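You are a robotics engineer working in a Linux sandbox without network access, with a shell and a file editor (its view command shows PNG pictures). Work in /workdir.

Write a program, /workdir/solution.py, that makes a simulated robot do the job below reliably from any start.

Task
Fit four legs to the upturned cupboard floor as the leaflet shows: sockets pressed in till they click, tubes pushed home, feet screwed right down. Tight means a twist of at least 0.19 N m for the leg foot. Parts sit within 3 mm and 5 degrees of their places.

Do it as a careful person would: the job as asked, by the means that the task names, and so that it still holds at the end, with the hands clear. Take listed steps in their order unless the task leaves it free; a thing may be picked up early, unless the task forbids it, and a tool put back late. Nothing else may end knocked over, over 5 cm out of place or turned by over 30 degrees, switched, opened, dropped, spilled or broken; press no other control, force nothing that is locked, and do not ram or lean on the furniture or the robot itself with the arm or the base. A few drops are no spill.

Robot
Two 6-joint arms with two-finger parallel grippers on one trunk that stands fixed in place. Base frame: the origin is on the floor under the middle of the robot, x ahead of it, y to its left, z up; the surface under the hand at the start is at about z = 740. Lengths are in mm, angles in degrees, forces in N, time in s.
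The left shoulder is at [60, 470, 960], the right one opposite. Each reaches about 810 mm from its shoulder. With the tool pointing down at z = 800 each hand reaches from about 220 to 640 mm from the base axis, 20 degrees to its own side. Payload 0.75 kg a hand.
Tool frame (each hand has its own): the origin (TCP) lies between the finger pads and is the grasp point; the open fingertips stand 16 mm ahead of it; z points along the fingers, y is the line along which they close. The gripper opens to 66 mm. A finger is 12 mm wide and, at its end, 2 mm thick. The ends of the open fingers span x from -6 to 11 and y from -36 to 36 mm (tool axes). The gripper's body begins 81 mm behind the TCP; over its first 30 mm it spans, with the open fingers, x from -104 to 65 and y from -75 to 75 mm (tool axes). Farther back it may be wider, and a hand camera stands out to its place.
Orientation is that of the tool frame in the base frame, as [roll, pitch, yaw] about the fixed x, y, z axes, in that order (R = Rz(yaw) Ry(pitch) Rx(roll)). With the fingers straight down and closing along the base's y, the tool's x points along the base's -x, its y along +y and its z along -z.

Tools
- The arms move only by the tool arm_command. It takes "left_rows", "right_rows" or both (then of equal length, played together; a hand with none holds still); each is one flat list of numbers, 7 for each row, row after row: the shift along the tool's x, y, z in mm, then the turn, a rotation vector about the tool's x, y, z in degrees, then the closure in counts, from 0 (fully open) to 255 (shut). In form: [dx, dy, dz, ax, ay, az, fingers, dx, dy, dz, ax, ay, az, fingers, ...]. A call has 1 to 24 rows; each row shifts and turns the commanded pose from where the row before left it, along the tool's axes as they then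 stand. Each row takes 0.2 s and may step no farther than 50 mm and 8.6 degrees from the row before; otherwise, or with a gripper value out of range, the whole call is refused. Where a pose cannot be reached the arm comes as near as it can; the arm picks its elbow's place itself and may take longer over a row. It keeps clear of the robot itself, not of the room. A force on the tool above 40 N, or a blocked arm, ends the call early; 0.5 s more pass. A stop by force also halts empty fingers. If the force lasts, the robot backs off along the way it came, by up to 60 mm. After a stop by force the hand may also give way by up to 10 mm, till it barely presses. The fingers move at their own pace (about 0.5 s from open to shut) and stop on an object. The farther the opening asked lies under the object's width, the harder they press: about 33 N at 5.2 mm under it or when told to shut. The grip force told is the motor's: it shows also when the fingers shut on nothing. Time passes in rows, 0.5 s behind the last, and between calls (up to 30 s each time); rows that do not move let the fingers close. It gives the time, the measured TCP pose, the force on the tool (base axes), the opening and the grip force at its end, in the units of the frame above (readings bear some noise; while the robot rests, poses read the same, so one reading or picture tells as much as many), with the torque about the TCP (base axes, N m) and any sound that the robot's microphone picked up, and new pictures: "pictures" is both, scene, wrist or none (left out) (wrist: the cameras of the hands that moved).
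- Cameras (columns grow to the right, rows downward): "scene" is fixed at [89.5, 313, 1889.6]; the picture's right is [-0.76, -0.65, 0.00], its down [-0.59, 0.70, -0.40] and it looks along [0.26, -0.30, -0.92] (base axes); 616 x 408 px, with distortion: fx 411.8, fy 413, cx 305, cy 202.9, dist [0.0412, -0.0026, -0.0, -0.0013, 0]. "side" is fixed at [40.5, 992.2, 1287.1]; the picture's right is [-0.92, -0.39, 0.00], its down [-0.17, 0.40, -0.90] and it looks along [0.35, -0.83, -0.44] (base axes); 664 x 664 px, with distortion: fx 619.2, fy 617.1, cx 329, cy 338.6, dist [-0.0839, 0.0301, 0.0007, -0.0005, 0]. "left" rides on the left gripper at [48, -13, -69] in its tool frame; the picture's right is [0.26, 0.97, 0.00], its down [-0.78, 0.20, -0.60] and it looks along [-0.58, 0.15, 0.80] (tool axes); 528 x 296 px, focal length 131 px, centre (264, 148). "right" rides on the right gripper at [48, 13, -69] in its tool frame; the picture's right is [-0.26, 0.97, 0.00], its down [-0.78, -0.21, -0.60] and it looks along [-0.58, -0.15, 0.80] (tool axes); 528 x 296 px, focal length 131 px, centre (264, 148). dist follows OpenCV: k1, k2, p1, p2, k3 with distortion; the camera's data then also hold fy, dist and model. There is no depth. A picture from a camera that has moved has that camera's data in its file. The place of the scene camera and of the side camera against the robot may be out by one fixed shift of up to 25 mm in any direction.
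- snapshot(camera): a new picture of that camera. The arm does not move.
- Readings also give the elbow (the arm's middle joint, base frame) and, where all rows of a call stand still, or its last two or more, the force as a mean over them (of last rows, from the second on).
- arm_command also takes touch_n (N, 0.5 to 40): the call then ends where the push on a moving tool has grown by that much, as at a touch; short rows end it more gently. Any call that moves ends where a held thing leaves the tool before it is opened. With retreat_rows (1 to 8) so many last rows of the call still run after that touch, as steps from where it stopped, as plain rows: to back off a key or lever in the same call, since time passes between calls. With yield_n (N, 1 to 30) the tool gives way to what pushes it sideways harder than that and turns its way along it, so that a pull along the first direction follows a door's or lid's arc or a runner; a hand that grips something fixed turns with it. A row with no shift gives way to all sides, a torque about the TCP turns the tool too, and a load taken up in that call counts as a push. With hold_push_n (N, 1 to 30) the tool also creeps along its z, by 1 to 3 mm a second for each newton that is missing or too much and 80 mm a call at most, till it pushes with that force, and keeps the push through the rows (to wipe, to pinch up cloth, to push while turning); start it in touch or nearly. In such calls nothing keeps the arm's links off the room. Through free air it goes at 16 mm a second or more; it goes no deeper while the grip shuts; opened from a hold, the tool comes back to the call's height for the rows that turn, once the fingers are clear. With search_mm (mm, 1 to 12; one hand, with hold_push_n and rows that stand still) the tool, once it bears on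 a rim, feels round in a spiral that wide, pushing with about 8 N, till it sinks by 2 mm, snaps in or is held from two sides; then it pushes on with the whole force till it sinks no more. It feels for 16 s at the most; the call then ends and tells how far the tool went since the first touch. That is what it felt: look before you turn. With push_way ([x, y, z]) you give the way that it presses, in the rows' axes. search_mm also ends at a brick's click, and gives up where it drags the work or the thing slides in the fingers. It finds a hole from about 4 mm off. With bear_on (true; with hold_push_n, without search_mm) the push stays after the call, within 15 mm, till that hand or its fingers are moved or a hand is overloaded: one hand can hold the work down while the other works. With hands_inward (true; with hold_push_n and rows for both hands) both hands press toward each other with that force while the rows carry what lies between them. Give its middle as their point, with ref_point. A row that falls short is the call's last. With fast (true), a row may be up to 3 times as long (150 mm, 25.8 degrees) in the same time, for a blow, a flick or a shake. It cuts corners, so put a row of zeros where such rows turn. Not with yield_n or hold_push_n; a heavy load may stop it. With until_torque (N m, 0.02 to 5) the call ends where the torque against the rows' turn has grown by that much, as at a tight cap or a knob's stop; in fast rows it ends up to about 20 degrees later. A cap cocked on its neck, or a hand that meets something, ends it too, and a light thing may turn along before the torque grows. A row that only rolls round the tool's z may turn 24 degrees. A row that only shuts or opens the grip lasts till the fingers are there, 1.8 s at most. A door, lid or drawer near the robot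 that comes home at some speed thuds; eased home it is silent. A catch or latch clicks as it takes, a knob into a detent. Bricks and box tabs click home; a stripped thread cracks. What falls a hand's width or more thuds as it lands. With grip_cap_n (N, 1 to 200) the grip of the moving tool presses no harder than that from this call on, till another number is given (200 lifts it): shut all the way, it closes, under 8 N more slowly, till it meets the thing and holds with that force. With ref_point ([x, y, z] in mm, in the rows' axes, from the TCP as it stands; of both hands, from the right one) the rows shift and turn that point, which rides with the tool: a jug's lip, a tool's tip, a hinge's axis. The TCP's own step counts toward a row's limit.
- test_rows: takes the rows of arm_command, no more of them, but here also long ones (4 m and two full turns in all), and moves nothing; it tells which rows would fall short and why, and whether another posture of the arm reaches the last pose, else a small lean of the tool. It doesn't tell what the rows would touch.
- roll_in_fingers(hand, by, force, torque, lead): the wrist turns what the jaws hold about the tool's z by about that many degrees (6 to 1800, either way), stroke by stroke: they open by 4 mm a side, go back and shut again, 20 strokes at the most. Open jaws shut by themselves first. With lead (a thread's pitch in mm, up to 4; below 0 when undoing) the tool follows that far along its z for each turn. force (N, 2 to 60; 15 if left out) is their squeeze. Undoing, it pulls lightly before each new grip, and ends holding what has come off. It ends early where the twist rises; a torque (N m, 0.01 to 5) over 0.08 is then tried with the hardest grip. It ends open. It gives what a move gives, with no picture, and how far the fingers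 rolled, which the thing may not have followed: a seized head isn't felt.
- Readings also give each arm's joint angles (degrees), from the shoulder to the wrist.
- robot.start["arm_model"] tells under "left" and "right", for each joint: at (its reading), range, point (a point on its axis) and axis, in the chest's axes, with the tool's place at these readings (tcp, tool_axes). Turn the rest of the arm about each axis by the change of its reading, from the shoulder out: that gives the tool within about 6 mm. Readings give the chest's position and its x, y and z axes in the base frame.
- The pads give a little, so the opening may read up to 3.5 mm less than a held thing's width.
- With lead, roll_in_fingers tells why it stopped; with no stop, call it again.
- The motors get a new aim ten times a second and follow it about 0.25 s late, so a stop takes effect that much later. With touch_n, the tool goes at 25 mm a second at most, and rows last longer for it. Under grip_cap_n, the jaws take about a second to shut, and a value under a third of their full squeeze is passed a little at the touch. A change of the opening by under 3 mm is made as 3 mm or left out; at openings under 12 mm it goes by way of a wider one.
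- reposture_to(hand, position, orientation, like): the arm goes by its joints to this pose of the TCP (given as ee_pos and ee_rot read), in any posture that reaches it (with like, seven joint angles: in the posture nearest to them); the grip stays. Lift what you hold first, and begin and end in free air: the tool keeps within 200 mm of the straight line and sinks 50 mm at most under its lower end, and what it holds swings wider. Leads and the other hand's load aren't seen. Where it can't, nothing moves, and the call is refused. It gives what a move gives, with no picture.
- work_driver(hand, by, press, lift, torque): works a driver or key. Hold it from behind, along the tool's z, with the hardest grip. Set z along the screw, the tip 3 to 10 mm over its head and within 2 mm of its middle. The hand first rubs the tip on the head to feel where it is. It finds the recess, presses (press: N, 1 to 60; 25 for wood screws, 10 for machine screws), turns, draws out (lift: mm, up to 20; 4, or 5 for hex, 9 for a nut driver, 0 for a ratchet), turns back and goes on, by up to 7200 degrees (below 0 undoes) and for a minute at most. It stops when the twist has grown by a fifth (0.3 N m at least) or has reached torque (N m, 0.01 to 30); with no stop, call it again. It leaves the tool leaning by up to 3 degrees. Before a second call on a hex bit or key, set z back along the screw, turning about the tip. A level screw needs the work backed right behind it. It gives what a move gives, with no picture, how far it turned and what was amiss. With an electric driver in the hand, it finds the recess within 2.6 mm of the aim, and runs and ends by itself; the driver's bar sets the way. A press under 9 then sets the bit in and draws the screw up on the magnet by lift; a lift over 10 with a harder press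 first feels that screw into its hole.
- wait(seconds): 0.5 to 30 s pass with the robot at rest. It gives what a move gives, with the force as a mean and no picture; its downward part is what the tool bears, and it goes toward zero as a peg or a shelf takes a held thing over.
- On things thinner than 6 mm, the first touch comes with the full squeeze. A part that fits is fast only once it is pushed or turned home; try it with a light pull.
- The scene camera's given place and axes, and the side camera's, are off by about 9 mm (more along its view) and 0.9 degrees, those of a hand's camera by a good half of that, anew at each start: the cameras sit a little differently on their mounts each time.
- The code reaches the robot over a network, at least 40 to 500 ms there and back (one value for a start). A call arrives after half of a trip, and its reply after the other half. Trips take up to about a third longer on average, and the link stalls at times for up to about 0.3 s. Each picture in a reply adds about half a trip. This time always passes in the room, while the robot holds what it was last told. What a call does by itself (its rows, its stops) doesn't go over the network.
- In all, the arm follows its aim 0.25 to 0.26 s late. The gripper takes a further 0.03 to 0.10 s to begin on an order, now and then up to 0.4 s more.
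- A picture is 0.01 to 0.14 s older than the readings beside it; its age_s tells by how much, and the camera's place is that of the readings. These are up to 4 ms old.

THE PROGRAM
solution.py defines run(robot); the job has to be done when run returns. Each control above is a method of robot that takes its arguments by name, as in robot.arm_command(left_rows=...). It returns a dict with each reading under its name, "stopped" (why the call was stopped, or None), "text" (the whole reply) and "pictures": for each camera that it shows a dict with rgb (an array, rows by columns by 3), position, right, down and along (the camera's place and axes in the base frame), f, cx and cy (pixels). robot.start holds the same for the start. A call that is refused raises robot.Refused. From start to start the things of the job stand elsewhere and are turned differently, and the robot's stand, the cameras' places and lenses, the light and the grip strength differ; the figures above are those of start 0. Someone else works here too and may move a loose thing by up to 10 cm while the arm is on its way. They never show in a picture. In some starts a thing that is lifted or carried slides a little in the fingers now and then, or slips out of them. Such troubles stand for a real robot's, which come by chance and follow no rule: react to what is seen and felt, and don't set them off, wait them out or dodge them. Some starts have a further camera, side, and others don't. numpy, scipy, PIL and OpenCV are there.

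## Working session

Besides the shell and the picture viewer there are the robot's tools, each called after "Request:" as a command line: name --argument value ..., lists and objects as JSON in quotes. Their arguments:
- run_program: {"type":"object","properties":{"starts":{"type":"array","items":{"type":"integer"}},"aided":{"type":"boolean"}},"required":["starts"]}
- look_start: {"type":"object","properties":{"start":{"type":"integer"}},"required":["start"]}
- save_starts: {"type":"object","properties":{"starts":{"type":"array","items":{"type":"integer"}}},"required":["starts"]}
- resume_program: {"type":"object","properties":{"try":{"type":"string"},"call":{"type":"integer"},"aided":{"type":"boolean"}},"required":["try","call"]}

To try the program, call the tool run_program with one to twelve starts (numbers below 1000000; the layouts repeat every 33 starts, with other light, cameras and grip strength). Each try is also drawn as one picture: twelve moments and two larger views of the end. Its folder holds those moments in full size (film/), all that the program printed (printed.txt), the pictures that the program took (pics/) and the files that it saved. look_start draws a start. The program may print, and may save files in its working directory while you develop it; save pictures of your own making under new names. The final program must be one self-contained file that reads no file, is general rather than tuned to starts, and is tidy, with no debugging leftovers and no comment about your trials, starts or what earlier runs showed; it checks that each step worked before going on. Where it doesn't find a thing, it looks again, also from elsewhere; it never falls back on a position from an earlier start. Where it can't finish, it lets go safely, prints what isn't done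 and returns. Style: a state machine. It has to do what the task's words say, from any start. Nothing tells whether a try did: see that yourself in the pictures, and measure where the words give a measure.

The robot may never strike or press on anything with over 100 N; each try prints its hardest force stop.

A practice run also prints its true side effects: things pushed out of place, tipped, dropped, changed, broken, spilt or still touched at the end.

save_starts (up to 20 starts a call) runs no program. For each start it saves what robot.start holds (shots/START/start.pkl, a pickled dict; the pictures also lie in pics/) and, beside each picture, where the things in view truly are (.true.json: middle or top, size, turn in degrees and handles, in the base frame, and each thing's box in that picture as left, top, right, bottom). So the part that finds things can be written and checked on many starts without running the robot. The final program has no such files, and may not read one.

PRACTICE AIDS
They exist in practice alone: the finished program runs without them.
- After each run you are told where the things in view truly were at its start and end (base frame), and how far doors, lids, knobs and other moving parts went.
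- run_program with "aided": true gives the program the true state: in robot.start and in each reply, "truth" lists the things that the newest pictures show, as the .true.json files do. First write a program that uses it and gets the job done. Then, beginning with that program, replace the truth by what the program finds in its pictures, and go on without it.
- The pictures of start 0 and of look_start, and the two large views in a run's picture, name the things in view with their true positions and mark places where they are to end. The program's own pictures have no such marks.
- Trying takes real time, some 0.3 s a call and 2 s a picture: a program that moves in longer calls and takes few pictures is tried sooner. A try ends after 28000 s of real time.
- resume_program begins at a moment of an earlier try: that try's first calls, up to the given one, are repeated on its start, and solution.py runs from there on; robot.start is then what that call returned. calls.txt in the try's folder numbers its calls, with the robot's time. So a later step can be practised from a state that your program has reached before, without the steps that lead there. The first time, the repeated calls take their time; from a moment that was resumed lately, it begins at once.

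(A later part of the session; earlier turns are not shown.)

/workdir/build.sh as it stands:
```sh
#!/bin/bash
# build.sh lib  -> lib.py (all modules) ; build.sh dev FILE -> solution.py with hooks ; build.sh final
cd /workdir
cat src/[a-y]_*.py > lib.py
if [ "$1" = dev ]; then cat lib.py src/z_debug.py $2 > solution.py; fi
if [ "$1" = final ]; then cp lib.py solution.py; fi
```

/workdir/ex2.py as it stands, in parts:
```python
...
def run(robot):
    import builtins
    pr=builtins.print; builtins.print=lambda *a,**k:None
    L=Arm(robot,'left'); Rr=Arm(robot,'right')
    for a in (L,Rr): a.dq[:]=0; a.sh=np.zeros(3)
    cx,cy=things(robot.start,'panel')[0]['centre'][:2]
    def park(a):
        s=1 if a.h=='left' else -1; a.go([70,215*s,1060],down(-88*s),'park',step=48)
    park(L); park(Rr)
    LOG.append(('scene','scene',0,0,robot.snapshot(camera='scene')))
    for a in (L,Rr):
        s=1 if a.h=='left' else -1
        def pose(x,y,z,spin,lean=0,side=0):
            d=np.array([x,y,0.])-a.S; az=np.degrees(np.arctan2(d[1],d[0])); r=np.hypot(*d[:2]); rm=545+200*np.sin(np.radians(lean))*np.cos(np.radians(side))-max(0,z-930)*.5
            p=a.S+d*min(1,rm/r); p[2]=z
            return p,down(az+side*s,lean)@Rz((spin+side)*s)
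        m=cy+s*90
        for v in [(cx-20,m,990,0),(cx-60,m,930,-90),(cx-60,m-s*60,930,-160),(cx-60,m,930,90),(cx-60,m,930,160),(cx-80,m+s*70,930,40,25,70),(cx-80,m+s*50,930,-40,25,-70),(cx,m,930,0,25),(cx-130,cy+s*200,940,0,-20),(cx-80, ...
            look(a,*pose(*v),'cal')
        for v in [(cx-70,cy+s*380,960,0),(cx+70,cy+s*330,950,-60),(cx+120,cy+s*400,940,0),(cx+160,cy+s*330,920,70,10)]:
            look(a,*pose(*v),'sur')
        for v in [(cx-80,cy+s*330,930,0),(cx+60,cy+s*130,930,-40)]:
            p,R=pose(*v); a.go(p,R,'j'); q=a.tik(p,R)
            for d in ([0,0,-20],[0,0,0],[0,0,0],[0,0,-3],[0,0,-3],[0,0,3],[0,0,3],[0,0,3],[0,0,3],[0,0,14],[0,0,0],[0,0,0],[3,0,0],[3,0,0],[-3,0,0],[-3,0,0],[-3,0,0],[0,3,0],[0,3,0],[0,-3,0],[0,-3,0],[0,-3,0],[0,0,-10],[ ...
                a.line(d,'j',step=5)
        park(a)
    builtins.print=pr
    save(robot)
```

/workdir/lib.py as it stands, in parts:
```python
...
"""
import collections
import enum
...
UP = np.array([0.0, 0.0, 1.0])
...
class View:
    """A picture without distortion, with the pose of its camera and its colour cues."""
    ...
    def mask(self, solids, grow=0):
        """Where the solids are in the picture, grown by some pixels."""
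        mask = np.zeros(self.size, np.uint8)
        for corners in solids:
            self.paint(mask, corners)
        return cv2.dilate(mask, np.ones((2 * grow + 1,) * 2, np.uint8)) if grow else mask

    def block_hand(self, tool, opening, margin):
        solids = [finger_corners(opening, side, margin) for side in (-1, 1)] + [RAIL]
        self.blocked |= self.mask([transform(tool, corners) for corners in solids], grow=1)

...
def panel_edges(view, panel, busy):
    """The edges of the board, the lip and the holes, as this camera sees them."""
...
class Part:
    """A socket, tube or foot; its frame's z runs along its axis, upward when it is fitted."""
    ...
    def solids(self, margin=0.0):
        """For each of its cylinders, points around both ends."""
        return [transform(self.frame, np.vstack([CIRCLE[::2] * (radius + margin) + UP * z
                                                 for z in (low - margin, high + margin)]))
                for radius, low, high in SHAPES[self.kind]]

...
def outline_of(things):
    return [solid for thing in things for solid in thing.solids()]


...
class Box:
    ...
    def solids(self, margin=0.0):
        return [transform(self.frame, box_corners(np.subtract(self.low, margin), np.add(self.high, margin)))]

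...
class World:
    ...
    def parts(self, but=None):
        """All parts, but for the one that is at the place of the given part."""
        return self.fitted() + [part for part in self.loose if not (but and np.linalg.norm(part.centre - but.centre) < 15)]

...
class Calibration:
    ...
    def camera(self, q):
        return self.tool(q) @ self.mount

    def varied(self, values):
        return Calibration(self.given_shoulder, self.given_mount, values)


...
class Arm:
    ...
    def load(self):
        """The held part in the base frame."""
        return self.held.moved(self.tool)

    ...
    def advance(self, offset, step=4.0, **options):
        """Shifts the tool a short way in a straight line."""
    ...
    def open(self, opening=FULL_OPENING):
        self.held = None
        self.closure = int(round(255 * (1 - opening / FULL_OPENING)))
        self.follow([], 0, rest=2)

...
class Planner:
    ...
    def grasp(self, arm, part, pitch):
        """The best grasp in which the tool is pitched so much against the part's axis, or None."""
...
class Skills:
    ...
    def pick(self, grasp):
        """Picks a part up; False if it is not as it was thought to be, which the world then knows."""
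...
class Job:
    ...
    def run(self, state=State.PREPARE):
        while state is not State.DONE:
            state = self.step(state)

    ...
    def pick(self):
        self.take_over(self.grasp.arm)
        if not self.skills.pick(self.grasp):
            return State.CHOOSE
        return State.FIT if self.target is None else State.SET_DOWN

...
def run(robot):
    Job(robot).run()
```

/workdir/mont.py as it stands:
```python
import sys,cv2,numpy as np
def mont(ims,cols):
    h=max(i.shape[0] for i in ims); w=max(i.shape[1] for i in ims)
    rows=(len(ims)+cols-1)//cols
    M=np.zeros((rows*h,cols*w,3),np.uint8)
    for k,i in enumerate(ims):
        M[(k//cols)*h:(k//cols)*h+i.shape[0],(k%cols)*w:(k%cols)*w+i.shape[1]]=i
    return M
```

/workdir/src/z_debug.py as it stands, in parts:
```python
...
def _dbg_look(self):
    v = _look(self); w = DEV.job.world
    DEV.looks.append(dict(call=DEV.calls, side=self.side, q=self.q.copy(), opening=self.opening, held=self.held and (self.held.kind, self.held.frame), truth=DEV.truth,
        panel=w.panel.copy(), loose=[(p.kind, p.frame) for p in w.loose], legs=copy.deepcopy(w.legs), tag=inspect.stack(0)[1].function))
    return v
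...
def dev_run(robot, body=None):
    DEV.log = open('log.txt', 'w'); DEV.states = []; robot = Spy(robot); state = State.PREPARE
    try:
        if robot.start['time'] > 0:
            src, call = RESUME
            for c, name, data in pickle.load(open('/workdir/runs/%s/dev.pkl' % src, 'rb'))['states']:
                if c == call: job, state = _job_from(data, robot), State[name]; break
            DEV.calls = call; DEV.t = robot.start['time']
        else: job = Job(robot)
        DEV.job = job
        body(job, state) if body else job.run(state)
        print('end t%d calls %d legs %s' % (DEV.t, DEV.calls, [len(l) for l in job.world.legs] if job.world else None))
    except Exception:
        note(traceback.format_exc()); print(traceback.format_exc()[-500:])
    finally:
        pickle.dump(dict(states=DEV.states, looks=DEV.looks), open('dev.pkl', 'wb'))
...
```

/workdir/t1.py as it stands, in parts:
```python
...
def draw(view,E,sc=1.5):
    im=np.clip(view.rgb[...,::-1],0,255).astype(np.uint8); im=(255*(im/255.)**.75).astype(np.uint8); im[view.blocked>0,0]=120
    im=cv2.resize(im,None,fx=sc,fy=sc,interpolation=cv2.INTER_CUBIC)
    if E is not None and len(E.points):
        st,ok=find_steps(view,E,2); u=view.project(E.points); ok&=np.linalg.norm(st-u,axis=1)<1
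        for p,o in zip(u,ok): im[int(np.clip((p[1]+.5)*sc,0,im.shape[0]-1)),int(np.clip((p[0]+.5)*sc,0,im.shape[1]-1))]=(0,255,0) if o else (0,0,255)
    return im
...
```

```bash
cd /workdir && grep -n "" runs/025_start9/log.txt | sed -n '95,200p' | cut -c1-230
```

```text
95:  65  142.3 r look<look_at               P  646.1 -496.4 959.5 z  13.9  -0.6 q6    0 F  -4.8  -0.1  -2.3 M  0.13 e [ 0.3 -1.1 -1.2 -0.1  0.3  0.3] g 66.0  
96:       TRUE 
97:  66  148.2 r travel<park                P   75.9 -225.3 1059.8 z   1.6  -3.8 q6    0 F  -0.4   6.1   2.4 M -0.14 e [-0.1 -0.6 -0.6  0.0  0.4 -0.4] g 66.0  
98:  67  149.3 r anchor<park                P   76.1 -226.4 1059.7 z   1.6  -4.1 q6    0 F  -1.1   2.5  -0.8 M -0.14 e [-0.1 -0.7 -0.6 -0.0  0.1 -0.3] g 66.0  
99:  68  152.7 l travel<go                  P  359.2  508.9 978.8 z   0.6   0.3 q6   -4 F   0.6   0.7   3.9 M -0.06 e [ 0.6 -0.4 -0.2 -0.2  0.1  0.0] g 66.0  
100:  69  153.8 l look<look_at               P  359.1  508.9 978.6 z   0.5   0.3 q6   -4 F   0.9   0.3   3.4 M -0.11 e [ 0.6 -0.4 -0.2 -0.2  0.0  0.0] g 66.0  
101:       TRUE foot(391,468,760.5 t0 y-100)
102:  70  156.1 l travel<go                  P  526.2  504.3 973.2 z  -0.4   0.0 q6   -4 F -11.2  -0.3  -3.7 M -0.09 e [-0.0 -0.4 -1.3 -0.1  0.3  0.1] g 66.0  
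103:  71  157.2 l look<look_at               P  526.3  504.3 973.3 z  -0.4   0.0 q6   -4 F -11.1  -0.2  -2.6 M -0.09 e [-0.0 -0.5 -1.2 -0.1  0.2  0.1] g 66.0  
104:       TRUE foot(549,479,760.5 t0 y153)
105:  72  159.6 l travel<go                  P  490.1  278.6 973.2 z  -0.2  -0.1 q6   -3 F   2.8  -1.1   2.1 M  0.00 e [ 0.0 -1.0 -0.4  0.1  0.2 -0.1] g 66.0  
106:  73  160.6 l look<look_at               P  490.1  278.7 973.1 z  -0.2   0.0 q6   -3 F   2.8  -1.4   1.5 M  0.01 e [ 0.1 -1.0 -0.5  0.0  0.2 -0.1] g 66.0  
107:       TRUE pane(510,9,758.0 t0 y-90)
108:  74  163.1 l travel<go                  P  350.0   99.6 971.9 z  -0.3   0.5 q6   -3 F   1.3  -2.1   0.2 M  0.05 e [ 0.0 -1.3 -0.2 -0.0 -0.2 -0.1] g 66.0  
109:  75  164.1 l look<look_at               P  350.0   99.6 971.9 z  -0.3   0.5 q6   -3 F   1.1  -2.0   0.5 M  0.04 e [ 0.0 -1.3 -0.2 -0.0 -0.2 -0.1] g 66.0  
110:       TRUE pane(510,9,758.0 t0 y-90)
111:  76  166.2 l travel<go                  P  516.1  103.4 965.9 z  11.1  -8.6 q6   -3 F -13.3   9.9  -3.2 M  0.02 e [ 0.1 -0.6 -1.0 -0.2 -0.3 -0.1] g 66.0  
112:  77  167.2 l look<look_at               P  516.2  103.3 966.1 z  11.1  -8.6 q6   -3 F -12.8  10.2  -3.1 M  0.01 e [ 0.1 -0.6 -0.9 -0.2 -0.4 -0.1] g 66.0  
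113:       TRUE pane(510,9,758.0 t0 y-90)
114:  78  169.4 l travel<go                  P  617.5  288.1 966.5 z  13.9  -4.3 q6   -3 F  -0.4   1.2   0.9 M -0.04 e [-0.1 -0.4 -1.3 -0.3  0.2 -0.1] g 66.0  
115:  79  170.4 l look<look_at               P  617.5  288.1 966.4 z  13.9  -4.3 q6   -3 F  -0.6   0.2   0.6 M -0.11 e [-0.1 -0.4 -1.3 -0.3  0.3 -0.1] g 66.0  
116:       TRUE pane(510,9,758.0 t0 y-90)
117:  80  172.7 l travel<go                  P  646.6  495.3 966.1 z  14.4   0.9 q6   -3 F  -9.3  -0.2  -1.2 M -0.06 e [ 0.0 -0.7 -0.8 -0.3 -0.0 -0.0] g 66.0  
118:  81  173.8 l look<look_at               P  646.9  495.2 966.2 z  14.4   0.9 q6   -3 F  -8.0  -0.1  -0.9 M -0.04 e [ 0.0 -0.8 -0.6 -0.3 -0.1 -0.0] g 66.0  
119:       TRUE 
120:       find_parts 6.1s foot(605.5,-435.7,759.3 t3.0) foot(548.7,472.3,756.7 t0.6) foot(384.2,-460.2,759.1 t0.2) foot(389.9,464.8,758.2 t1.4) sock(385.5,352.5,758.4 t0.7) sock(605.5,340.5,758.0 t0.3) sock(719.6,299.7,757.3 t0.8
121:=== CHOOSE call 81 t 174 
122:=== PICK call 81 t 174 left sock(385.5,352.5,758.4 t0.0) pitch 0 open 60 -> hole 0
123:  82  181.6 l open<pick                  P  648.0  495.0 966.4 z  14.7   0.9 q6   -4 F  -0.7  -0.0   0.9 M -0.05 e [ 0.0 -0.9 -0.6 -0.3  0.2  0.0] g 60.1  
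124:  83  184.5 l travel<go                  P  387.8  352.5 825.8 z  -0.2   0.3 q6   21 F   7.6  -2.3  -2.9 M  0.13 e [-0.0 -1.4  0.1 -0.2 -0.1  0.6] g 60.1  
125:  84  185.5 l look<pick                  P  387.7  352.5 825.8 z  -0.2   0.3 q6   21 F   7.7  -2.5  -2.8 M  0.13 e [-0.0 -1.4  0.1 -0.2 -0.0  0.6] g 60.1  
126:       TRUE sock(388,356,760.5 t0 y-126) pane(510,9,758.0 t0 y-90)
127:       find_parts 0.7s sock(386.6,349.2,756.9 t0.6) foot(390.6,461.2,757.5 t0.8) sock(511.7,335.7,757.2 t19.9)
128:  85  188.9 l settle<pick                P  387.0  348.7 803.9 z   0.4  -0.4 q6   22 F   1.9  -1.5   2.9 M  0.12 e [ 0.1 -0.4  0.2  0.2 -0.1 -0.1] g 60.1  
129:  86  191.3 l settle<pick                P  387.0  349.2 800.0 z   0.1   0.0 q6   21 F   1.4  -1.9   2.2 M  0.13 e [ 0.1 -0.6  0.1  0.1  0.1  0.1] g 60.1  
130:  87  192.3 l look<pick                  P  386.8  349.5 799.8 z   0.1   0.0 q6   21 F   2.2  -1.9   2.2 M  0.14 e [ 0.0 -0.6  0.1  0.1  0.2  0.1] g 60.1  
131:       TRUE sock(388,356,760.5 t0 y-126) pane(510,9,758.0 t0 y-90)
132:       align_part sock(387.0,349.0,757.0 t0.8) 62 0.91
133:  88  194.8 l advance<pick               P  387.4  350.0 773.0 z   0.2   0.1 q6   21 F   1.9  -1.3   2.6 M  0.00 e [ 0.0 -0.4  0.1 -0.1  0.1 -0.0] g 60.1  
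134:  89  196.7 l shut<pick                  P  387.0  350.2 772.5 z   0.1   0.1 q6   21 F   1.2  -0.8   4.3 M  0.03 e [-0.0 -0.5  0.1  0.0  0.0 -0.1] g 38.8  
135:  90  199.0 l advance<pick               P  387.6  350.9 803.2 z  -0.1   0.4 q6   21 F  -0.6  -0.5  -5.4 M -0.07 e [-0.0 -1.6 -0.6 -0.4 -0.0 -0.1] g 38.8  
136:=== FIT call 90 t 199 
137:  91  201.9 l travel<go                  P  417.7  161.8 815.8 z   0.2  -0.1 q6    1 F  -7.3   6.3   0.6 M -0.10 e [-0.2 -0.8 -0.7 -0.1 -0.2 -0.5] g 38.8  
138:  92  203.0 l look<aim_at_seat           P  417.8  161.6 815.8 z   0.2  -0.1 q6    1 F  -7.5   7.2   0.8 M -0.13 e [-0.2 -0.8 -0.6 -0.1 -0.2 -0.5] g 38.8  
139:       TRUE sock(422,170,803.0 t0 y-126) pane(510,9,758.0 t0 y-90)
140:       find_load 0.0s (array([-0.1, -0.1, 15.7]), array([-0.9,  0.0]), 'sock(417.9,161.5,800.0 t0.6)', 'share 1.00')
141:       find_panel 0.0s (array([503.1,  11.5, 756.9]), array([ 0.1,  0.1, -0.7]))
142:  93  205.6 l settle<bring               P  421.5  154.3 803.4 z   1.1  -1.0 q6    0 F   1.6  -1.7   3.4 M  0.09 e [ 0.2 -0.7  0.1 -0.1  0.1  0.2] g 38.8  
143:  94  208.0 l settle<bring               P  419.5  157.6 802.4 z   0.7  -0.4 q6    0 F   0.2  -0.9   2.3 M  0.09 e [ 0.4 -0.8  0.1 -0.3  0.2  0.8] g 38.8  
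144:  95  209.1 l look<aim_at_seat           P  419.4  157.8 802.1 z   0.6  -0.3 q6    0 F   0.3  -1.1   2.9 M  0.08 e [ 0.4 -0.9  0.1 -0.3  0.1  0.8] g 38.8  
145:       TRUE sock(424,166,789.5 t1 y-125) pane(510,9,758.0 t0 y-90)
146:       find_load 0.0s (array([-0.1, -0.1, 15.7]), array([-0.9,  0.0]), 'sock(419.5,157.6,786.4 t0.3)', 'share 1.00')
147:       find_panel 0.0s (array([503.1,  11.4, 756.6]), array([ 0.1,  0.1, -0.7]))
148:  96  211.6 l advance<insert             P  420.0  157.2 788.8 z   1.0  -0.6 q6    0 F   0.9  -2.1   4.5 M  0.07 e [ 0.4 -0.4  0.0 -0.4  0.2  0.8] g 38.8  
149:  97  213.5 l press<fit_socket           P  419.9  157.5 788.3 z   0.9  -0.6 q6    1 F   0.1  -1.0   5.9 M  0.09 e [ 0.3 -0.2  0.4 -0.2  0.3  0.4] g 38.8  
150:  98  215.3 l press<fit_socket           P  420.2  157.5 787.5 z   0.9  -0.6 q6    1 F   2.9  -3.1   8.1 M  0.06 e [ 0.3  0.1  0.6 -0.2  0.4  0.3] g 38.8  
151:  99  217.3 l press<fit_socket           P  420.1  157.6 787.0 z   0.9  -0.8 q6    1 F   3.0  -3.6   8.6 M  0.06 e [ 0.2  0.3  0.6 -0.1  0.6  0.2] g 38.8  
152: 100  219.1 l press<fit_socket           P  420.1  157.8 784.2 z   0.8  -0.9 q6    1 F   2.8  -3.7   9.8 M  0.09 e [ 0.2  0.4  0.9 -0.1  0.6  0.3] g 38.8  
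153: 101  221.0 l press<fit_socket           P  420.0  157.6 783.3 z   0.8  -0.9 q6    1 F   3.0  -3.4  16.3 M  0.05 e [ 0.3  1.1  1.3 -0.1  0.7  0.3] g 38.8  
154: 102  222.8 l press<fit_socket           P  420.0  157.6 783.1 z   0.8  -0.9 q6    1 F   5.4  -5.7  18.1 M  0.07 e [ 0.3  1.2  1.4 -0.1  0.8  0.2] g 38.8  
155: 103  224.7 l press<fit_socket           P  420.0  157.9 782.9 z   0.7  -1.1 q6    2 F   4.0  -5.1  20.5 M  0.10 e [ 0.2  1.5  1.3 -0.1  0.3  0.4] g 38.8  
156: 104  226.5 l press<fit_socket           P  420.3  158.0 782.2 z   0.7  -1.2 q6    2 F   2.7  -3.2  24.1 M  0.17 e [0.2 1.9 1.5 0.0 0.5 0.2] g 38.8  
157: 105  228.3 l press<fit_socket           P  420.3  158.0 781.9 z   0.7  -1.2 q6    2 F   4.2  -5.1  25.0 M  0.15 e [0.2 2.1 1.6 0.0 0.6 0.2] g 38.8  
158: 106  230.2 l press<fit_socket           P  420.4  158.2 781.8 z   0.5  -1.5 q6    3 F   2.4  -3.5  24.1 M  0.10 e [0.2 2.0 1.6 0.0 0.3 0.2] g 38.8  
159: 107  232.1 l press<fit_socket           P  420.4  158.0 779.5 z   0.5  -1.6 q6    3 F   3.0  -4.4  28.1 M  0.18 e [0.2 2.5 1.9 0.1 0.7 0.1] g 38.8  
160: 108  233.9 l press<fit_socket           P  420.5  158.0 779.4 z   0.5  -1.6 q6    3 F   3.2  -4.5  32.3 M  0.16 e [0.2 2.9 2.1 0.1 0.8 0.1] g 38.8  
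161: 109  235.7 l press<fit_socket           P  420.5  157.9 779.4 z   0.5  -1.6 q6    3 F  -0.5  -1.1  29.2 M  0.10 e [ 0.4  2.3  1.8 -0.4  0.3  0.8] g 38.8  
162: 110  237.6 l press<fit_socket           P  420.6  157.9 779.2 z   0.6  -1.7 q6    3 F   0.1  -1.0  33.4 M  0.13 e [ 0.4  3.0  2.1 -0.4  0.5  0.8] g 38.8  
163: 111  239.5 l press<fit_socket           P  420.9  157.9 778.8 z   0.5  -1.8 q6    3 F   0.4  -1.6  35.6 M  0.12 e [ 0.3  3.2  2.2 -0.2  0.5  0.5] g 38.8 snap 
164: 112  242.5 l relax<let_go               P  420.9  158.0 779.0 z   0.3  -1.8 q6    3 F  -1.8   1.9  -1.8 M -0.03 e [-0.0 -1.5 -0.3 -0.2  0.2  0.2] g 38.8  
165: 113  244.0 l open<let_go                P  420.4  158.6 779.0 z   0.2  -1.6 q6    3 F  -2.3   1.9  -0.6 M -0.01 e [-0.0 -1.5 -0.3 -0.3 -0.0  0.2] g 57.7  
166: 114  246.4 l advance<let_go             P  419.6  159.7 824.3 z   0.1  -1.7 q6    3 F  -0.5   0.0  -4.3 M  0.03 e [-0.0 -1.9 -0.9 -0.2  0.2 -0.2] g 57.7  
167:=== CHOOSE call 114 t 246 
168:=== PICK call 114 t 246 left sock(509.4,338.3,756.3 t29.3) pitch -30 open 60 -> sock(400.0,-60.0,778.5 t0.0)
169: 115  248.0 l open<pick                  P  419.4  160.1 824.8 z  -0.1  -1.8 q6    4 F  -1.4   0.2  -4.3 M  0.10 e [-0.1 -1.9 -0.9  0.1 -0.0 -0.4] g 60.8  
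170: 116  250.1 l travel<go                  P  514.1  349.8 822.9 z  -5.9   0.0 q6   58 F -10.8   1.9   0.9 M  0.09 e [-0.3 -0.6 -0.8 -0.3  0.1  0.3] g 60.8  
171: 117  251.1 l look<pick                  P  514.3  349.7 822.9 z  -5.8  -0.0 q6   58 F  -9.9   2.3   1.2 M  0.11 e [-0.4 -0.6 -0.8 -0.2  0.2  0.2] g 60.8  
172:       TRUE sock(511,345,761.0 t30 y-99) pane(510,9,758.0 t0 y-90)
173:       find_parts 0.5s sock(508.5,336.8,757.0 t29.8)
174: 118  254.2 l settle<pick                P  514.4  342.4 802.5 z  -6.0  -0.9 q6   60 F   1.8  -1.0   3.2 M  0.07 e [-0.5 -0.6  0.4 -0.1 -0.3  0.1] g 60.8  
175: 119  256.6 l settle<pick                P  512.2  343.6 800.9 z  -5.8  -0.8 q6   59 F  -0.3  -0.7   2.3 M  0.07 e [-0.4 -0.7  0.3 -0.0  0.2  0.0] g 60.8  
176: 120  257.7 l look<pick                  P  512.0  343.6 800.7 z  -5.9  -0.8 q6   59 F   0.2   0.0   2.3 M  0.03 e [-0.4 -0.7  0.3  0.0  0.1 -0.0] g 60.8  
177:       TRUE sock(511,345,761.0 t30 y-99) pane(510,9,758.0 t0 y-90)
178:       align_part sock(508.6,336.5,756.9 t29.7) 45 0.94
179: 121  260.1 l advance<pick               P  508.0  344.9 770.8 z  -6.0  -0.8 q6   60 F   2.5  -0.1   3.1 M  0.03 e [-0.5 -0.5  0.1 -0.0  0.0 -0.0] g 60.8  
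180: 122  262.0 l shut<pick                  P  507.6  344.7 770.4 z  -6.1  -0.5 q6   59 F   1.2  -0.1   4.7 M  0.03 e [-0.4 -0.6  0.1 -0.2 -0.0  0.0] g 46.8  
181:!!! TROUBLE the fingers did not close on the socket as they should
```

View /workdir/runs/025_start0/pics/132_left.png

```text
The path /workdir/runs/025_start0/pics/132_left.png does not exist. Please provide a valid path.
```

```bash
cd /workdir && ls runs/025_start9 runs/025_start9/film runs/025_start9/pics | head -80; ls runs/025_start0/pics | tail; tail -12 runs/025_start0/log.txt | cut -c1-220; cat t5.py t6.py t1.py t8.py tr.py
```

```text
runs/025_start9:
calls.txt
dev.pkl
film
film.png
log.txt
pics
printed.txt
solution.py

runs/025_start9/film:
00_0s.png
01_11s.png
02_29s.png
03_46s.png
04_65s.png
05_87s.png
06_108s.png
07_136s.png
08_166s.png
09_191s.png
10_226s.png
11_262s.png

runs/025_start9/pics:
000_left.json
000_left.png
000_right.json
000_right.png
000_scene.json
000_scene.png
000_side.json
000_side.png
009_scene.json
009_scene.png
011_left.json
011_left.png
014_left.json
014_left.png
017_left.json
017_left.png
020_left.json
020_left.png
022_left.json
022_left.png
025_left.json
025_left.png
027_left.json
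027_left.png
030_left.json
030_left.png
032_left.json
032_left.png
035_left.json
035_left.png
041_right.json
041_right.png
043_right.json
043_right.png
046_right.json
046_right.png
049_right.json
049_right.png
051_right.json
051_right.png
054_right.json
054_right.png
056_right.json
056_right.png
059_right.json
059_right.png
061_right.json
061_right.png
064_right.json
064_right.png
070_right.json
070_right.png
072_right.json
072_right.png
075_right.json
123_left.json
123_left.png
127_left.json
127_left.png
150_left.json
150_left.png
153_left.json
153_left.png
159_left.json
159_left.png
       TRUE sock(425,345,763.5 t0 y-90) pane(460,59,758.0 t0 y-90)
       align_part sock(429.5,349.2,759.7 t1.7) 54 1.00
 128  246.7 l advance<pick               P  429.9  348.9 776.3 z  -0.0  -0.1 q6   -4 F   1.6  -1.6   3.1 M  0.04 e [ 0.2 -0.5  0.5  0.1 -0.3 -0.1] g 61.2  
 129  248.5 l shut<pick                  P  430.2  349.7 776.2 z  -0.1   0.0 q6   -4 F   1.3  -0.7   5.3 M  0.00 e [ 0.1 -0.6  0.6 -0.0 -0.5  0.2] g 38.0  
 130  250.5 l advance<pick               P  429.2  350.1 805.0 z  -0.4   0.2 q6   -4 F  -1.6   0.0  -6.1 M  0.04 e [ 0.1 -1.9 -0.4 -0.1 -0.3  0.4] g 38.0  
=== FIT call 130 t 250 
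 131  253.3 l travel<go                  P  548.1  220.1 817.5 z   0.9  -0.4 q6    1 F -11.2   5.7   1.0 M  0.07 e [-0.1 -0.6 -0.8 -0.1 -0.1  0.7] g 38.0  
 132  254.2 l look<aim_at_seat           P  548.2  220.0 817.6 z   0.9  -0.4 q6    1 F -11.8   6.5   0.6 M  0.08 e [-0.1 -0.6 -0.7 -0.1 -0.1  0.7] g 38.0  
       TRUE sock(544,215,804.0 t1 y-104) pane(460,59,758.0 t0 y-90)
       find_load 0.0s (array([ 0.3,  0.4, 16.2]), array([-0.2,  0.0]), 'sock(548.4,220.4,801.4 t0.8)', 'share 1.00')
       find_panel 0.0s None
!!! TROUBLE the panel is not where it was
from t1 import *
CAL={}
def things(r):
    T=r['truth']; return T if isinstance(T,list) else T['things']
if __name__=='__main__':
  for st in (3,4,8,9,12,15):
    s,L=pickle.load(open('runs/024_start%d/log.pkl'%st,'rb'))
    c=[t for t in things(s) if 'panel' in t['name']][0]['centre']; P=flat_pose(c[0],c[1]+11,758,0)
    for h in ('left','right'):
        S=np.array([60,470 if h=='left' else -470,960.]); t0=time.time()
        C=Calibration(S,inverse(toolpose(s,h))@camera_pose(s['pictures'][h]))
        shots=[(backward(S,toolpose(l[4],h)),l[4]['pictures'][h]) for l in L if l and l[1]=='cal' and l[0]==h]
        C,P2,n=calibrate(C,shots,P,(.1,.1,.01)); CAL[st,h]=C.values; o=[]; e=[]
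        for q,p in shots:
            v=View(p,C.camera(q)); v.block_hand(C.tool(q),66,1.5); E=panel_edges(v,P2,v.blocked); stp,ok=find_steps(v,E,4); r=((stp-v.project(E.points))*E.normals).sum(1)[ok]; o.append(np.median(abs(r)))
            piv=C.tool(q)[:3,3]*[1,1,0]+[0,0,758]; f=align([v],lambda v,F:panel_edges(v,F,v.blocked),P2,piv,[.3,.3,.5,5,5,1.5],(4,3,2)); m=f.frame@inverse(P2); e.append(np.r_[to_rotvec(m[:3,:3]),transform(m,piv)-piv])
        print(st,h[0],n,'%.1fs'%(time.time()-t0),C.values.round(1),'px %.2f'%np.mean(o),np.sqrt(np.mean(np.square(e),0)))
  pickle.dump(CAL,open('cal24.pkl','wb'))
from t5 import *
CAL=pickle.load(open('cal24.pkl','rb'))
def load(st,tags=('sur','cal')):
    s,L=pickle.load(open('runs/024_start%d/log.pkl'%st,'rb')); V=[]
    for h in ('left','right'):
        S=np.array([60,470 if h=='left' else -470,960.])
        C=Calibration(S,inverse(toolpose(s,h))@camera_pose(s['pictures'][h]),CAL[st,h])
        for l in L:
            if l and l[0]==h and l[1] in tags:
                q=backward(S,toolpose(l[4],h)); v=View(l[4]['pictures'][h],C.camera(q)); v.block_hand(C.tool(q),66,1.5); v.hand=h; v.tag=l[1]; V.append(v)
    parts=[]
    for t in things(s):
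        k=t['name'].split()[-1]
        if k in KINDS: p=standing(k,*t['centre']); p.true_tilt=t['tilt']; p.frame[2,3]=np.mean(t['foot_top_z']); parts.append(p)
    c=[t for t in things(s) if 'panel' in t['name']][0]['centre']
    return s,L,V,parts,flat_pose(c[0],c[1]+11,758,0)
def crop(v,p,E,n=40,sc=4):
    im=draw(v,E,sc); u=(v.project(p.centre)*sc).astype(int); im=cv2.copyMakeBorder(im,*[n*sc]*4,0); return im[u[1]:u[1]+2*n*sc,u[0]:u[0]+2*n*sc].copy()
if __name__=='__main__':
    out={k:[] for k in KINDS}
    for st in (3,4,9,12):
        s,L,V,parts,P=load(st)
        for p in parts:
            if p.true_tilt: continue
            for v in V:
                u=v.project(p.centre); d=np.linalg.norm(p.centre-v.eye); off=np.hypot(*(p.centre-v.eye)[:2])/d
                if 30<u[0]<500 and 30<u[1]<260 and off>.6 and v.local(p.centre)[2]<190 and not (v.mask(p.solids())&v.blocked).any():
                    f=align_part([v],p,outline_of([o for o in parts if o is not p]),[.01,.01,.01,3,3,.1],(3,2,2)); q=Part(p.kind,f.frame)
                    im=crop(v,q,q.edges(v,v.blocked)); cv2.putText(im,'%.1f %.1f %.2f'%(*(q.centre-p.centre)[:2],f.share),(3,15),0,.5,(0,0,255),1); out[p.kind].append((v.mask(p.solids()).sum(),im))
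    ims=[]
    for k in KINDS: ims+=[i for _,i in sorted(out[k],key=lambda x:-x[0])[:6]]
    cv2.imwrite('v/a.png',mont(ims,6))
from lib import *
import pickle,time
from mont import mont
np.set_printoptions(precision=2,suppress=True,linewidth=200)
def toolpose(r,h): return pose(Rotation.from_euler('xyz',r[h+'_ee_rot'],degrees=True).as_matrix(),r[h+'_ee_pos'])
def draw(view,E,sc=1.5):
    im=np.clip(view.rgb[...,::-1],0,255).astype(np.uint8); im=(255*(im/255.)**.75).astype(np.uint8); im[view.blocked>0,0]=120
    im=cv2.resize(im,None,fx=sc,fy=sc,interpolation=cv2.INTER_CUBIC)
    if E is not None and len(E.points):
        st,ok=find_steps(view,E,2); u=view.project(E.points); ok&=np.linalg.norm(st-u,axis=1)<1
        for p,o in zip(u,ok): im[int(np.clip((p[1]+.5)*sc,0,im.shape[0]-1)),int(np.clip((p[0]+.5)*sc,0,im.shape[1]-1))]=(0,255,0) if o else (0,0,255)
    return im
if __name__=='__main__':
  ims=[]; OUT={}
  for st in (3,4,8,9,12,15):
    s,L=pickle.load(open('runs/024_start%d/log.pkl'%st,'rb')); T=s['truth']; T=T if isinstance(T,list) else T['things']
    c=[t for t in T if 'panel' in t['name']][0]['centre']; P=flat_pose(c[0],c[1]+11,758,0)
    l=[l for l in L if l and l[1]=='scene'][0]; p=l[4]['pictures']['scene']; v=View(p,camera_pose(p)); t0=time.time()
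    G=search_panel(v,flat_pose(450,0,758,0),300,30); t1=time.time()
    f=align([v],lambda v,F:panel_edges(v,F,v.blocked),G,G[:3,3],[1,1,5,20,20,15],(4,3,2,2))
    print(st,'scene',G[:3,3]-P[:3,3],yaw_of(G),f.frame[:3,3]-P[:3,3],to_rotvec(f.frame[:3,:3]),f.found,'%.2f'%f.share,'%.2f %.2f'%(t1-t0,time.time()-t1))
    for h in ('left','right'):
        o=[]
        for i,l in enumerate([l for l in L if l and l[1]=='cal' and l[0]==h]):
            p=l[4]['pictures'][h]; v=View(p,camera_pose(p)); v.block_hand(toolpose(l[4],h),66,5)
            G=search_panel(v,P,50,9); piv=v.eye*[1,1,0]+[0,0,758]
            f=align([v],lambda v,F:panel_edges(v,F,v.blocked),G,piv,[4,4,4,15,15,10],(10,8,6,4,3,2,2))
            o.append('%d/%.2f'%(f.found,f.share)); OUT[st,h,i]=(f,piv,l[4],P)
            if f.share<.7 or (i==0 and st==3): ims.append(draw(v,panel_edges(v,f.frame,v.blocked),1)); cv2.putText(ims[-1],'%d %s %d'%(st,h,i),(5,20),0,.7,(0,255,0),2)
        print('  ',h,o)
  cv2.imwrite('v/a.png',mont(ims[:15],3)); pickle.dump(OUT,open('calfits.pkl','wb'))
from t6 import *
def overlay(v,W,parts,sc=1.5):
    im=draw(v,None,sc)
    def poly(pts,col):
        m=v.mask(pts); c,_=cv2.findContours(cv2.resize(m,None,fx=sc,fy=sc,interpolation=0),cv2.RETR_EXTERNAL,cv2.CHAIN_APPROX_NONE); cv2.drawContours(im,c,-1,col,1)
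    poly([W.table],(255,0,0))
    for b in W.blocks(): poly(b.solids(),(255,0,255))
    for p in parts: poly(p.solids(),{'socket':(0,255,0),'tube':(0,0,255),'foot':(0,255,255)}[p.kind])
    return im
def compare(found,parts):
    o=[]
    for p in parts:
        f=min(found,key=lambda f:np.linalg.norm((f.centre-p.centre)[:2])) if found else p; d=np.linalg.norm((f.centre-p.centre)[:2])
        o.append('%s%d>%s%d:%.0f'%(p.kind[0],p.true_tilt,f.kind[0],f.tilt,d) if d<40 else p.kind[0]+' MISSED')
    return ' '.join(o)+' n=%d'%len(found)
if __name__=='__main__':
    ims=[]; WS={}
    for st in (3,4,8,9,12,15):
        s,L,V,parts,P=load(st,())
        p=[l for l in L if l and l[1]=='scene'][0][4]['pictures']['scene']; v=View(p,camera_pose(p)); t0=time.time()
        f=find_panel(v); v.camera=P@inverse(f.frame)@v.camera
        W=map_table(v,P); t1=time.time(); found=Finder([v],W).parts(P[:3,3],700,False); W.loose=found; WS[st]=W
        print(st,'%.1f %.1f'%(t1-t0,time.time()-t1),'table',(W.table[[0,2],:2]-P[:2,3]).ravel(),[(r.frame[:2,3]-P[:2,3]).round() for r in W.racks+W.leaflets]); print('  ',compare(found,parts))
        ims.append(overlay(v,W,found,1))
    cv2.imwrite('v/a.png',mont(ims,3)); pickle.dump(WS,open('ws24.pkl','wb'))
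import json,glob,pickle
def truth(s):
    T={}
    for f in glob.glob(f'/workdir/shots/{s}/pics/*.true.json'):
        for t in json.load(open(f))['things']:
            T[(t['name'],tuple(t['centre']))]=t
    return [T[k] for k in sorted(T)]
def start(s): return pickle.load(open(f'/workdir/shots/{s}/start.pkl','rb'))
```

```bash
cd /workdir && tail -22 runs/025_start9/calls.txt | cut -c1-200; wc -l runs/025_start9/calls.txt; ls runs/025_start9/pics | tail -4; ls runs/025_start0/pics | tail -4; python3 -c "
import pickle
d=pickle.load(open('runs/025_start9/dev.pkl','rb')); print([(l['call'],l['tag']) for l in d['looks']][-6:])"
```

```text
101 221.0 s arm_command
102 222.8 s arm_command
103 224.7 s arm_command
104 226.5 s arm_command
105 228.3 s arm_command
106 230.2 s arm_command
107 232.1 s arm_command
108 233.9 s arm_command
109 235.7 s arm_command
110 237.6 s arm_command
111 239.5 s arm_command
112 242.5 s arm_command
113 244.0 s arm_command
114 246.4 s arm_command
115 248.0 s arm_command
116 250.1 s arm_command
117 251.1 s arm_command
118 254.2 s arm_command
119 256.6 s arm_command
120 257.7 s arm_command
121 260.1 s arm_command
122 262.0 s arm_command
122 runs/025_start9/calls.txt
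145_left.json
145_left.png
149_left.json
149_left.png
153_left.json
153_left.png
159_left.json
159_left.png
[(84, 'pick'), (87, 'pick'), (92, 'aim_at_seat'), (95, 'aim_at_seat'), (117, 'pick'), (120, 'pick')]
```

```bash
cd /workdir && ./build.sh lib && cat > rv.py <<'EOF'
"""Offline access to the looks of a dev run."""
from t1 import *
import lib, json, glob, io, sys
from PIL import Image
def job_from(data):
    class U(pickle.Unpickler):
        def persistent_load(s, i): return None if i == 'robot' else getattr(lib, i)
        def find_class(s, m, n): return getattr(lib, n) if hasattr(lib, n) and not m.startswith(('numpy','collections','builtins')) else super().find_class(m, n)
    return U(io.BytesIO(data)).load()
class Run:
    def __init__(s, name):
        s.dir = glob.glob('/workdir/runs/%s' % name)[0]; d = pickle.load(open(s.dir + '/dev.pkl', 'rb')); s.states, s.looks = d['states'], d['looks']
        files = sorted([f for f in glob.glob(s.dir + '/pics/*.png') if f.endswith(('left.png', 'right.png'))], key=lambda f: int(f.split('/')[-1].split('_')[0]))
        for l, f in zip(s.looks[::-1], files[::-1]): l['file'] = f
        s.last = job_from(s.states[-1][2])
    def job(s, call): return job_from([d for c, n, d in s.states if c <= call][-1])
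    def look(s, call):
        l = min(s.looks, key=lambda l: abs(l['call'] - call)); job = s.job(l['call'] - 1)
        arm = [a for a in job.arms if a.side == l['side']][0]
        p = json.load(open(l['file'][:-3] + 'json')); p['rgb'] = np.array(Image.open(l['file']).convert('RGB'))
        arm.q, arm.opening = l['q'], l['opening']; arm.held = l['held'] and Part(*l['held'])
        if 'cal' in l: arm.calibration = arm.calibration.varied(l['cal'])
        w = job.world; w.panel = l['panel']; w.loose = [Part(*x) for x in l['loose']]; w.legs = l['legs']
        v = View(p, arm.calibration.camera(arm.q)); v.block_hand(arm.tool, arm.opening, 1.5); v.info = l
        return job, arm, v
def outline(im, v, things, col, sc):
    for t in things:
        m = v.mask(t.solids()); c, _ = cv2.findContours(cv2.resize(m, None, fx=sc, fy=sc, interpolation=0), cv2.RETR_EXTERNAL, cv2.CHAIN_APPROX_NONE); cv2.drawContours(im, c, -1, col, 1)
    return im
def show(run, calls, sc=1.5, cols=2, marks=True):
    ims = []
    for c in calls:
        job, arm, v = run.look(c); w = job.world
        busy = v.blocked | v.mask(outline_of(w.parts() + ([arm.load] if arm.held else [])), grow=3)
        im = draw(v, panel_edges(v, w.panel, busy) if marks else None, sc)
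        if marks: outline(im, v, w.parts(), (0, 255, 255), sc); outline(im, v, [arm.load] if arm.held else [], (255, 0, 255), sc)
        cv2.putText(im, '%d %s' % (v.info['call'], v.info['tag']), (5, 20), 0, .6, (0, 0, 255), 2); ims.append(im)
    cv2.imwrite('/workdir/v/a.png', mont(ims, cols))
if __name__ == '__main__':
    show(Run(sys.argv[1] + '*' if '_' not in sys.argv[1] else sys.argv[1].replace('_', '_start')), [int(a) for a in sys.argv[2:]])
EOF
python3 rv.py 025_0 132 && cp v/a.png v/b.png && python3 rv.py 025_9 117 120 92 95
```

```text
(no output)
```

View /workdir/v/a.png

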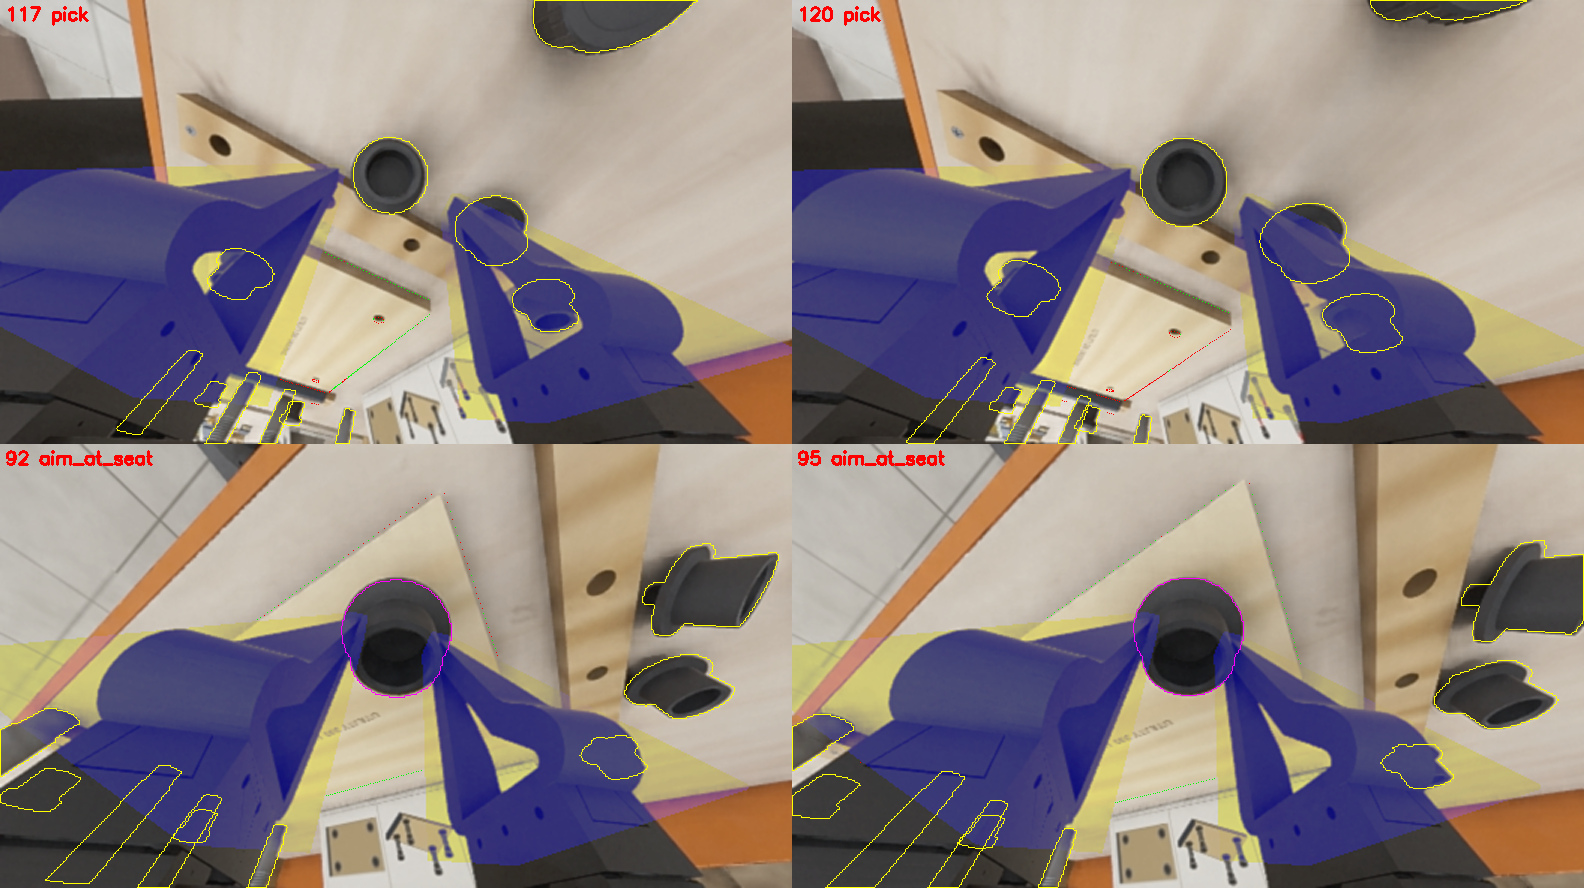

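View /workdir/v/b.png

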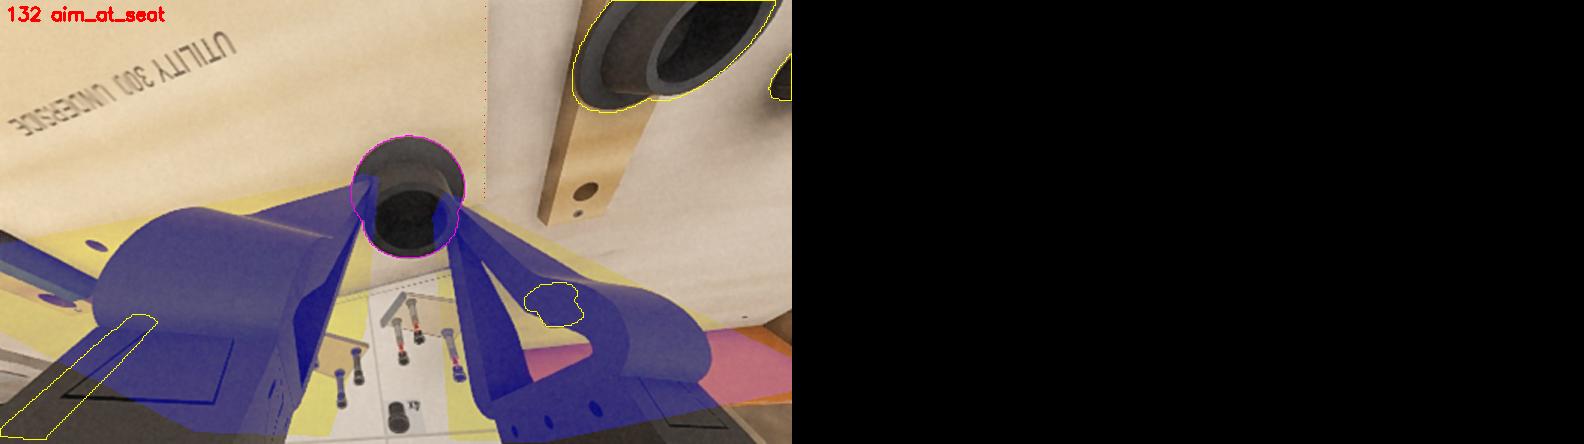

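```bash
cd /workdir && cat > d2.py <<'EOF'
RESUME=('025_start9',114)
def body(job,state):
    try: job.skills.pick(job.grasp)
    except Trouble as t: print(t)
    arm=job.grasp.arm
    arm.look(); arm.advance(UP*30,8); arm.look(); print(arm.opening)
def run(robot): dev_run(robot,body)
EOF
./build.sh dev d2.py
```

```text
(no output)
```

Request:
resume_program --try "025_start9" --call 114 --aided true

```text
start 9: the program ran to its end; ended at 263 s after 10 calls; force stops 0; side effects: none; picture: runs/026_start9/film.png
truly, at the start (base frame, mm): leg tube middle [343.0, -243.0, 800.0], turned 2.0 degrees; leg tube middle [475.0, -280.0, 800.0], turned -90.0 degrees; leg tube middle [574.0, -326.0, 800.0], turned 120.0 degrees; leg tube middle [758.0, -352.0, 800.0], turned 82.0 degrees; leg socket middle [388.0, 356.0, 760.0], turned -126.0 degrees; leg foot middle [391.0, 468.0, 760.0], turned -100.0 degrees; leg socket middle [511.0, 345.0, 761.0], turned -99.0 degrees; leg foot middle [549.0, 479.0, 760.0], turned 153.0 degrees; leg socket middle [607.0, 349.0, 760.0], turned 132.0 degrees; leg foot middle [398.0, -454.0, 760.0], turned 80.0 degrees; leg socket middle [721.0, 309.0, 760.0], turned 45.0 degrees; leg foot middle [618.0, -427.0, 760.0], turned 31.0 degrees; cupboard floor panel middle [510.0, 9.0, 758.0], turned -90.0 degrees
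truly, at the end (base frame, mm): leg tube middle [343.0, -243.0, 800.0], turned 2.0 degrees; leg tube middle [475.0, -280.0, 800.0], turned -90.0 degrees; leg tube middle [574.0, -326.0, 800.0], turned 120.0 degrees; leg tube middle [758.0, -352.0, 800.0], turned 82.0 degrees; leg socket middle [425.0, 166.0, 766.0], turned -126.0 degrees; leg foot middle [391.0, 468.0, 760.0], turned -100.0 degrees; leg socket middle [511.0, 345.0, 761.0], turned -99.0 degrees; leg foot middle [549.0, 479.0, 760.0], turned 153.0 degrees; leg socket middle [607.0, 349.0, 760.0], turned 132.0 degrees; leg foot middle [398.0, -454.0, 760.0], turned 80.0 degrees; leg socket middle [721.0, 309.0, 760.0], turned 45.0 degrees; leg foot middle [618.0, -427.0, 760.0], turned 31.0 degrees
60.8
end t262 calls 124 legs [1, 0, 0, 0]
```

```bash
cd /workdir && sed -i "s/if c == call: job, state = _job_from(data, robot), State\[name\]; break/if c == call and (len(RESUME) < 3 or name == RESUME[2]): job, state = _job_from(data, robot), State[name]/; s/src, call = RESUME/src, call = RESUME[:2]/" src/z_debug.py && sed -i "s/panel=w.panel.copy(), loose/cal=self.calibration.values.copy(), panel=w.panel.copy(), loose/" src/z_debug.py && ./build.sh dev d2.py
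```

```text
(no output)
```

Request:
resume_program --try "025_start9" --call 114 --aided true

```text
start 9: the program ran to its end; ended at 266 s after 11 calls; force stops 0; side effects: leg socket2 is still touched; picture: runs/027_start9/film.png
truly, at the start (base frame, mm): leg tube middle [343.0, -243.0, 800.0], turned 2.0 degrees; leg tube middle [475.0, -280.0, 800.0], turned -90.0 degrees; leg tube middle [574.0, -326.0, 800.0], turned 120.0 degrees; leg tube middle [758.0, -352.0, 800.0], turned 82.0 degrees; leg socket middle [388.0, 356.0, 760.0], turned -126.0 degrees; leg foot middle [391.0, 468.0, 760.0], turned -100.0 degrees; leg socket middle [511.0, 345.0, 761.0], turned -99.0 degrees; leg foot middle [549.0, 479.0, 760.0], turned 153.0 degrees; leg socket middle [607.0, 349.0, 760.0], turned 132.0 degrees; leg foot middle [398.0, -454.0, 760.0], turned 80.0 degrees; leg socket middle [721.0, 309.0, 760.0], turned 45.0 degrees; leg foot middle [618.0, -427.0, 760.0], turned 31.0 degrees; cupboard floor panel middle [510.0, 9.0, 758.0], turned -90.0 degrees
truly, at the end (base frame, mm): leg tube middle [343.0, -243.0, 800.0], turned 2.0 degrees; leg tube middle [475.0, -280.0, 800.0], turned -90.0 degrees; leg tube middle [574.0, -326.0, 800.0], turned 120.0 degrees; leg tube middle [758.0, -352.0, 800.0], turned 82.0 degrees; leg socket middle [425.0, 166.0, 766.0], turned -126.0 degrees; leg foot middle [391.0, 468.0, 760.0], turned -100.0 degrees; leg socket middle [506.0, 343.0, 788.0], turned -99.0 degrees; leg foot middle [549.0, 479.0, 760.0], turned 153.0 degrees; leg socket middle [607.0, 349.0, 760.0], turned 132.0 degrees; leg foot middle [398.0, -454.0, 760.0], turned 80.0 degrees; leg socket middle [721.0, 309.0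, 760.0], turned 45.0 degrees; leg foot middle [618.0, -427.0, 760.0], turned 31.0 degrees; cupboard floor panel middle [510.0, 9.0, 758.0], turned -90.0 degrees
the fingers did not close on the socket as they should
46.2
end t266 calls 125 legs [1, 0, 0, 0]
```

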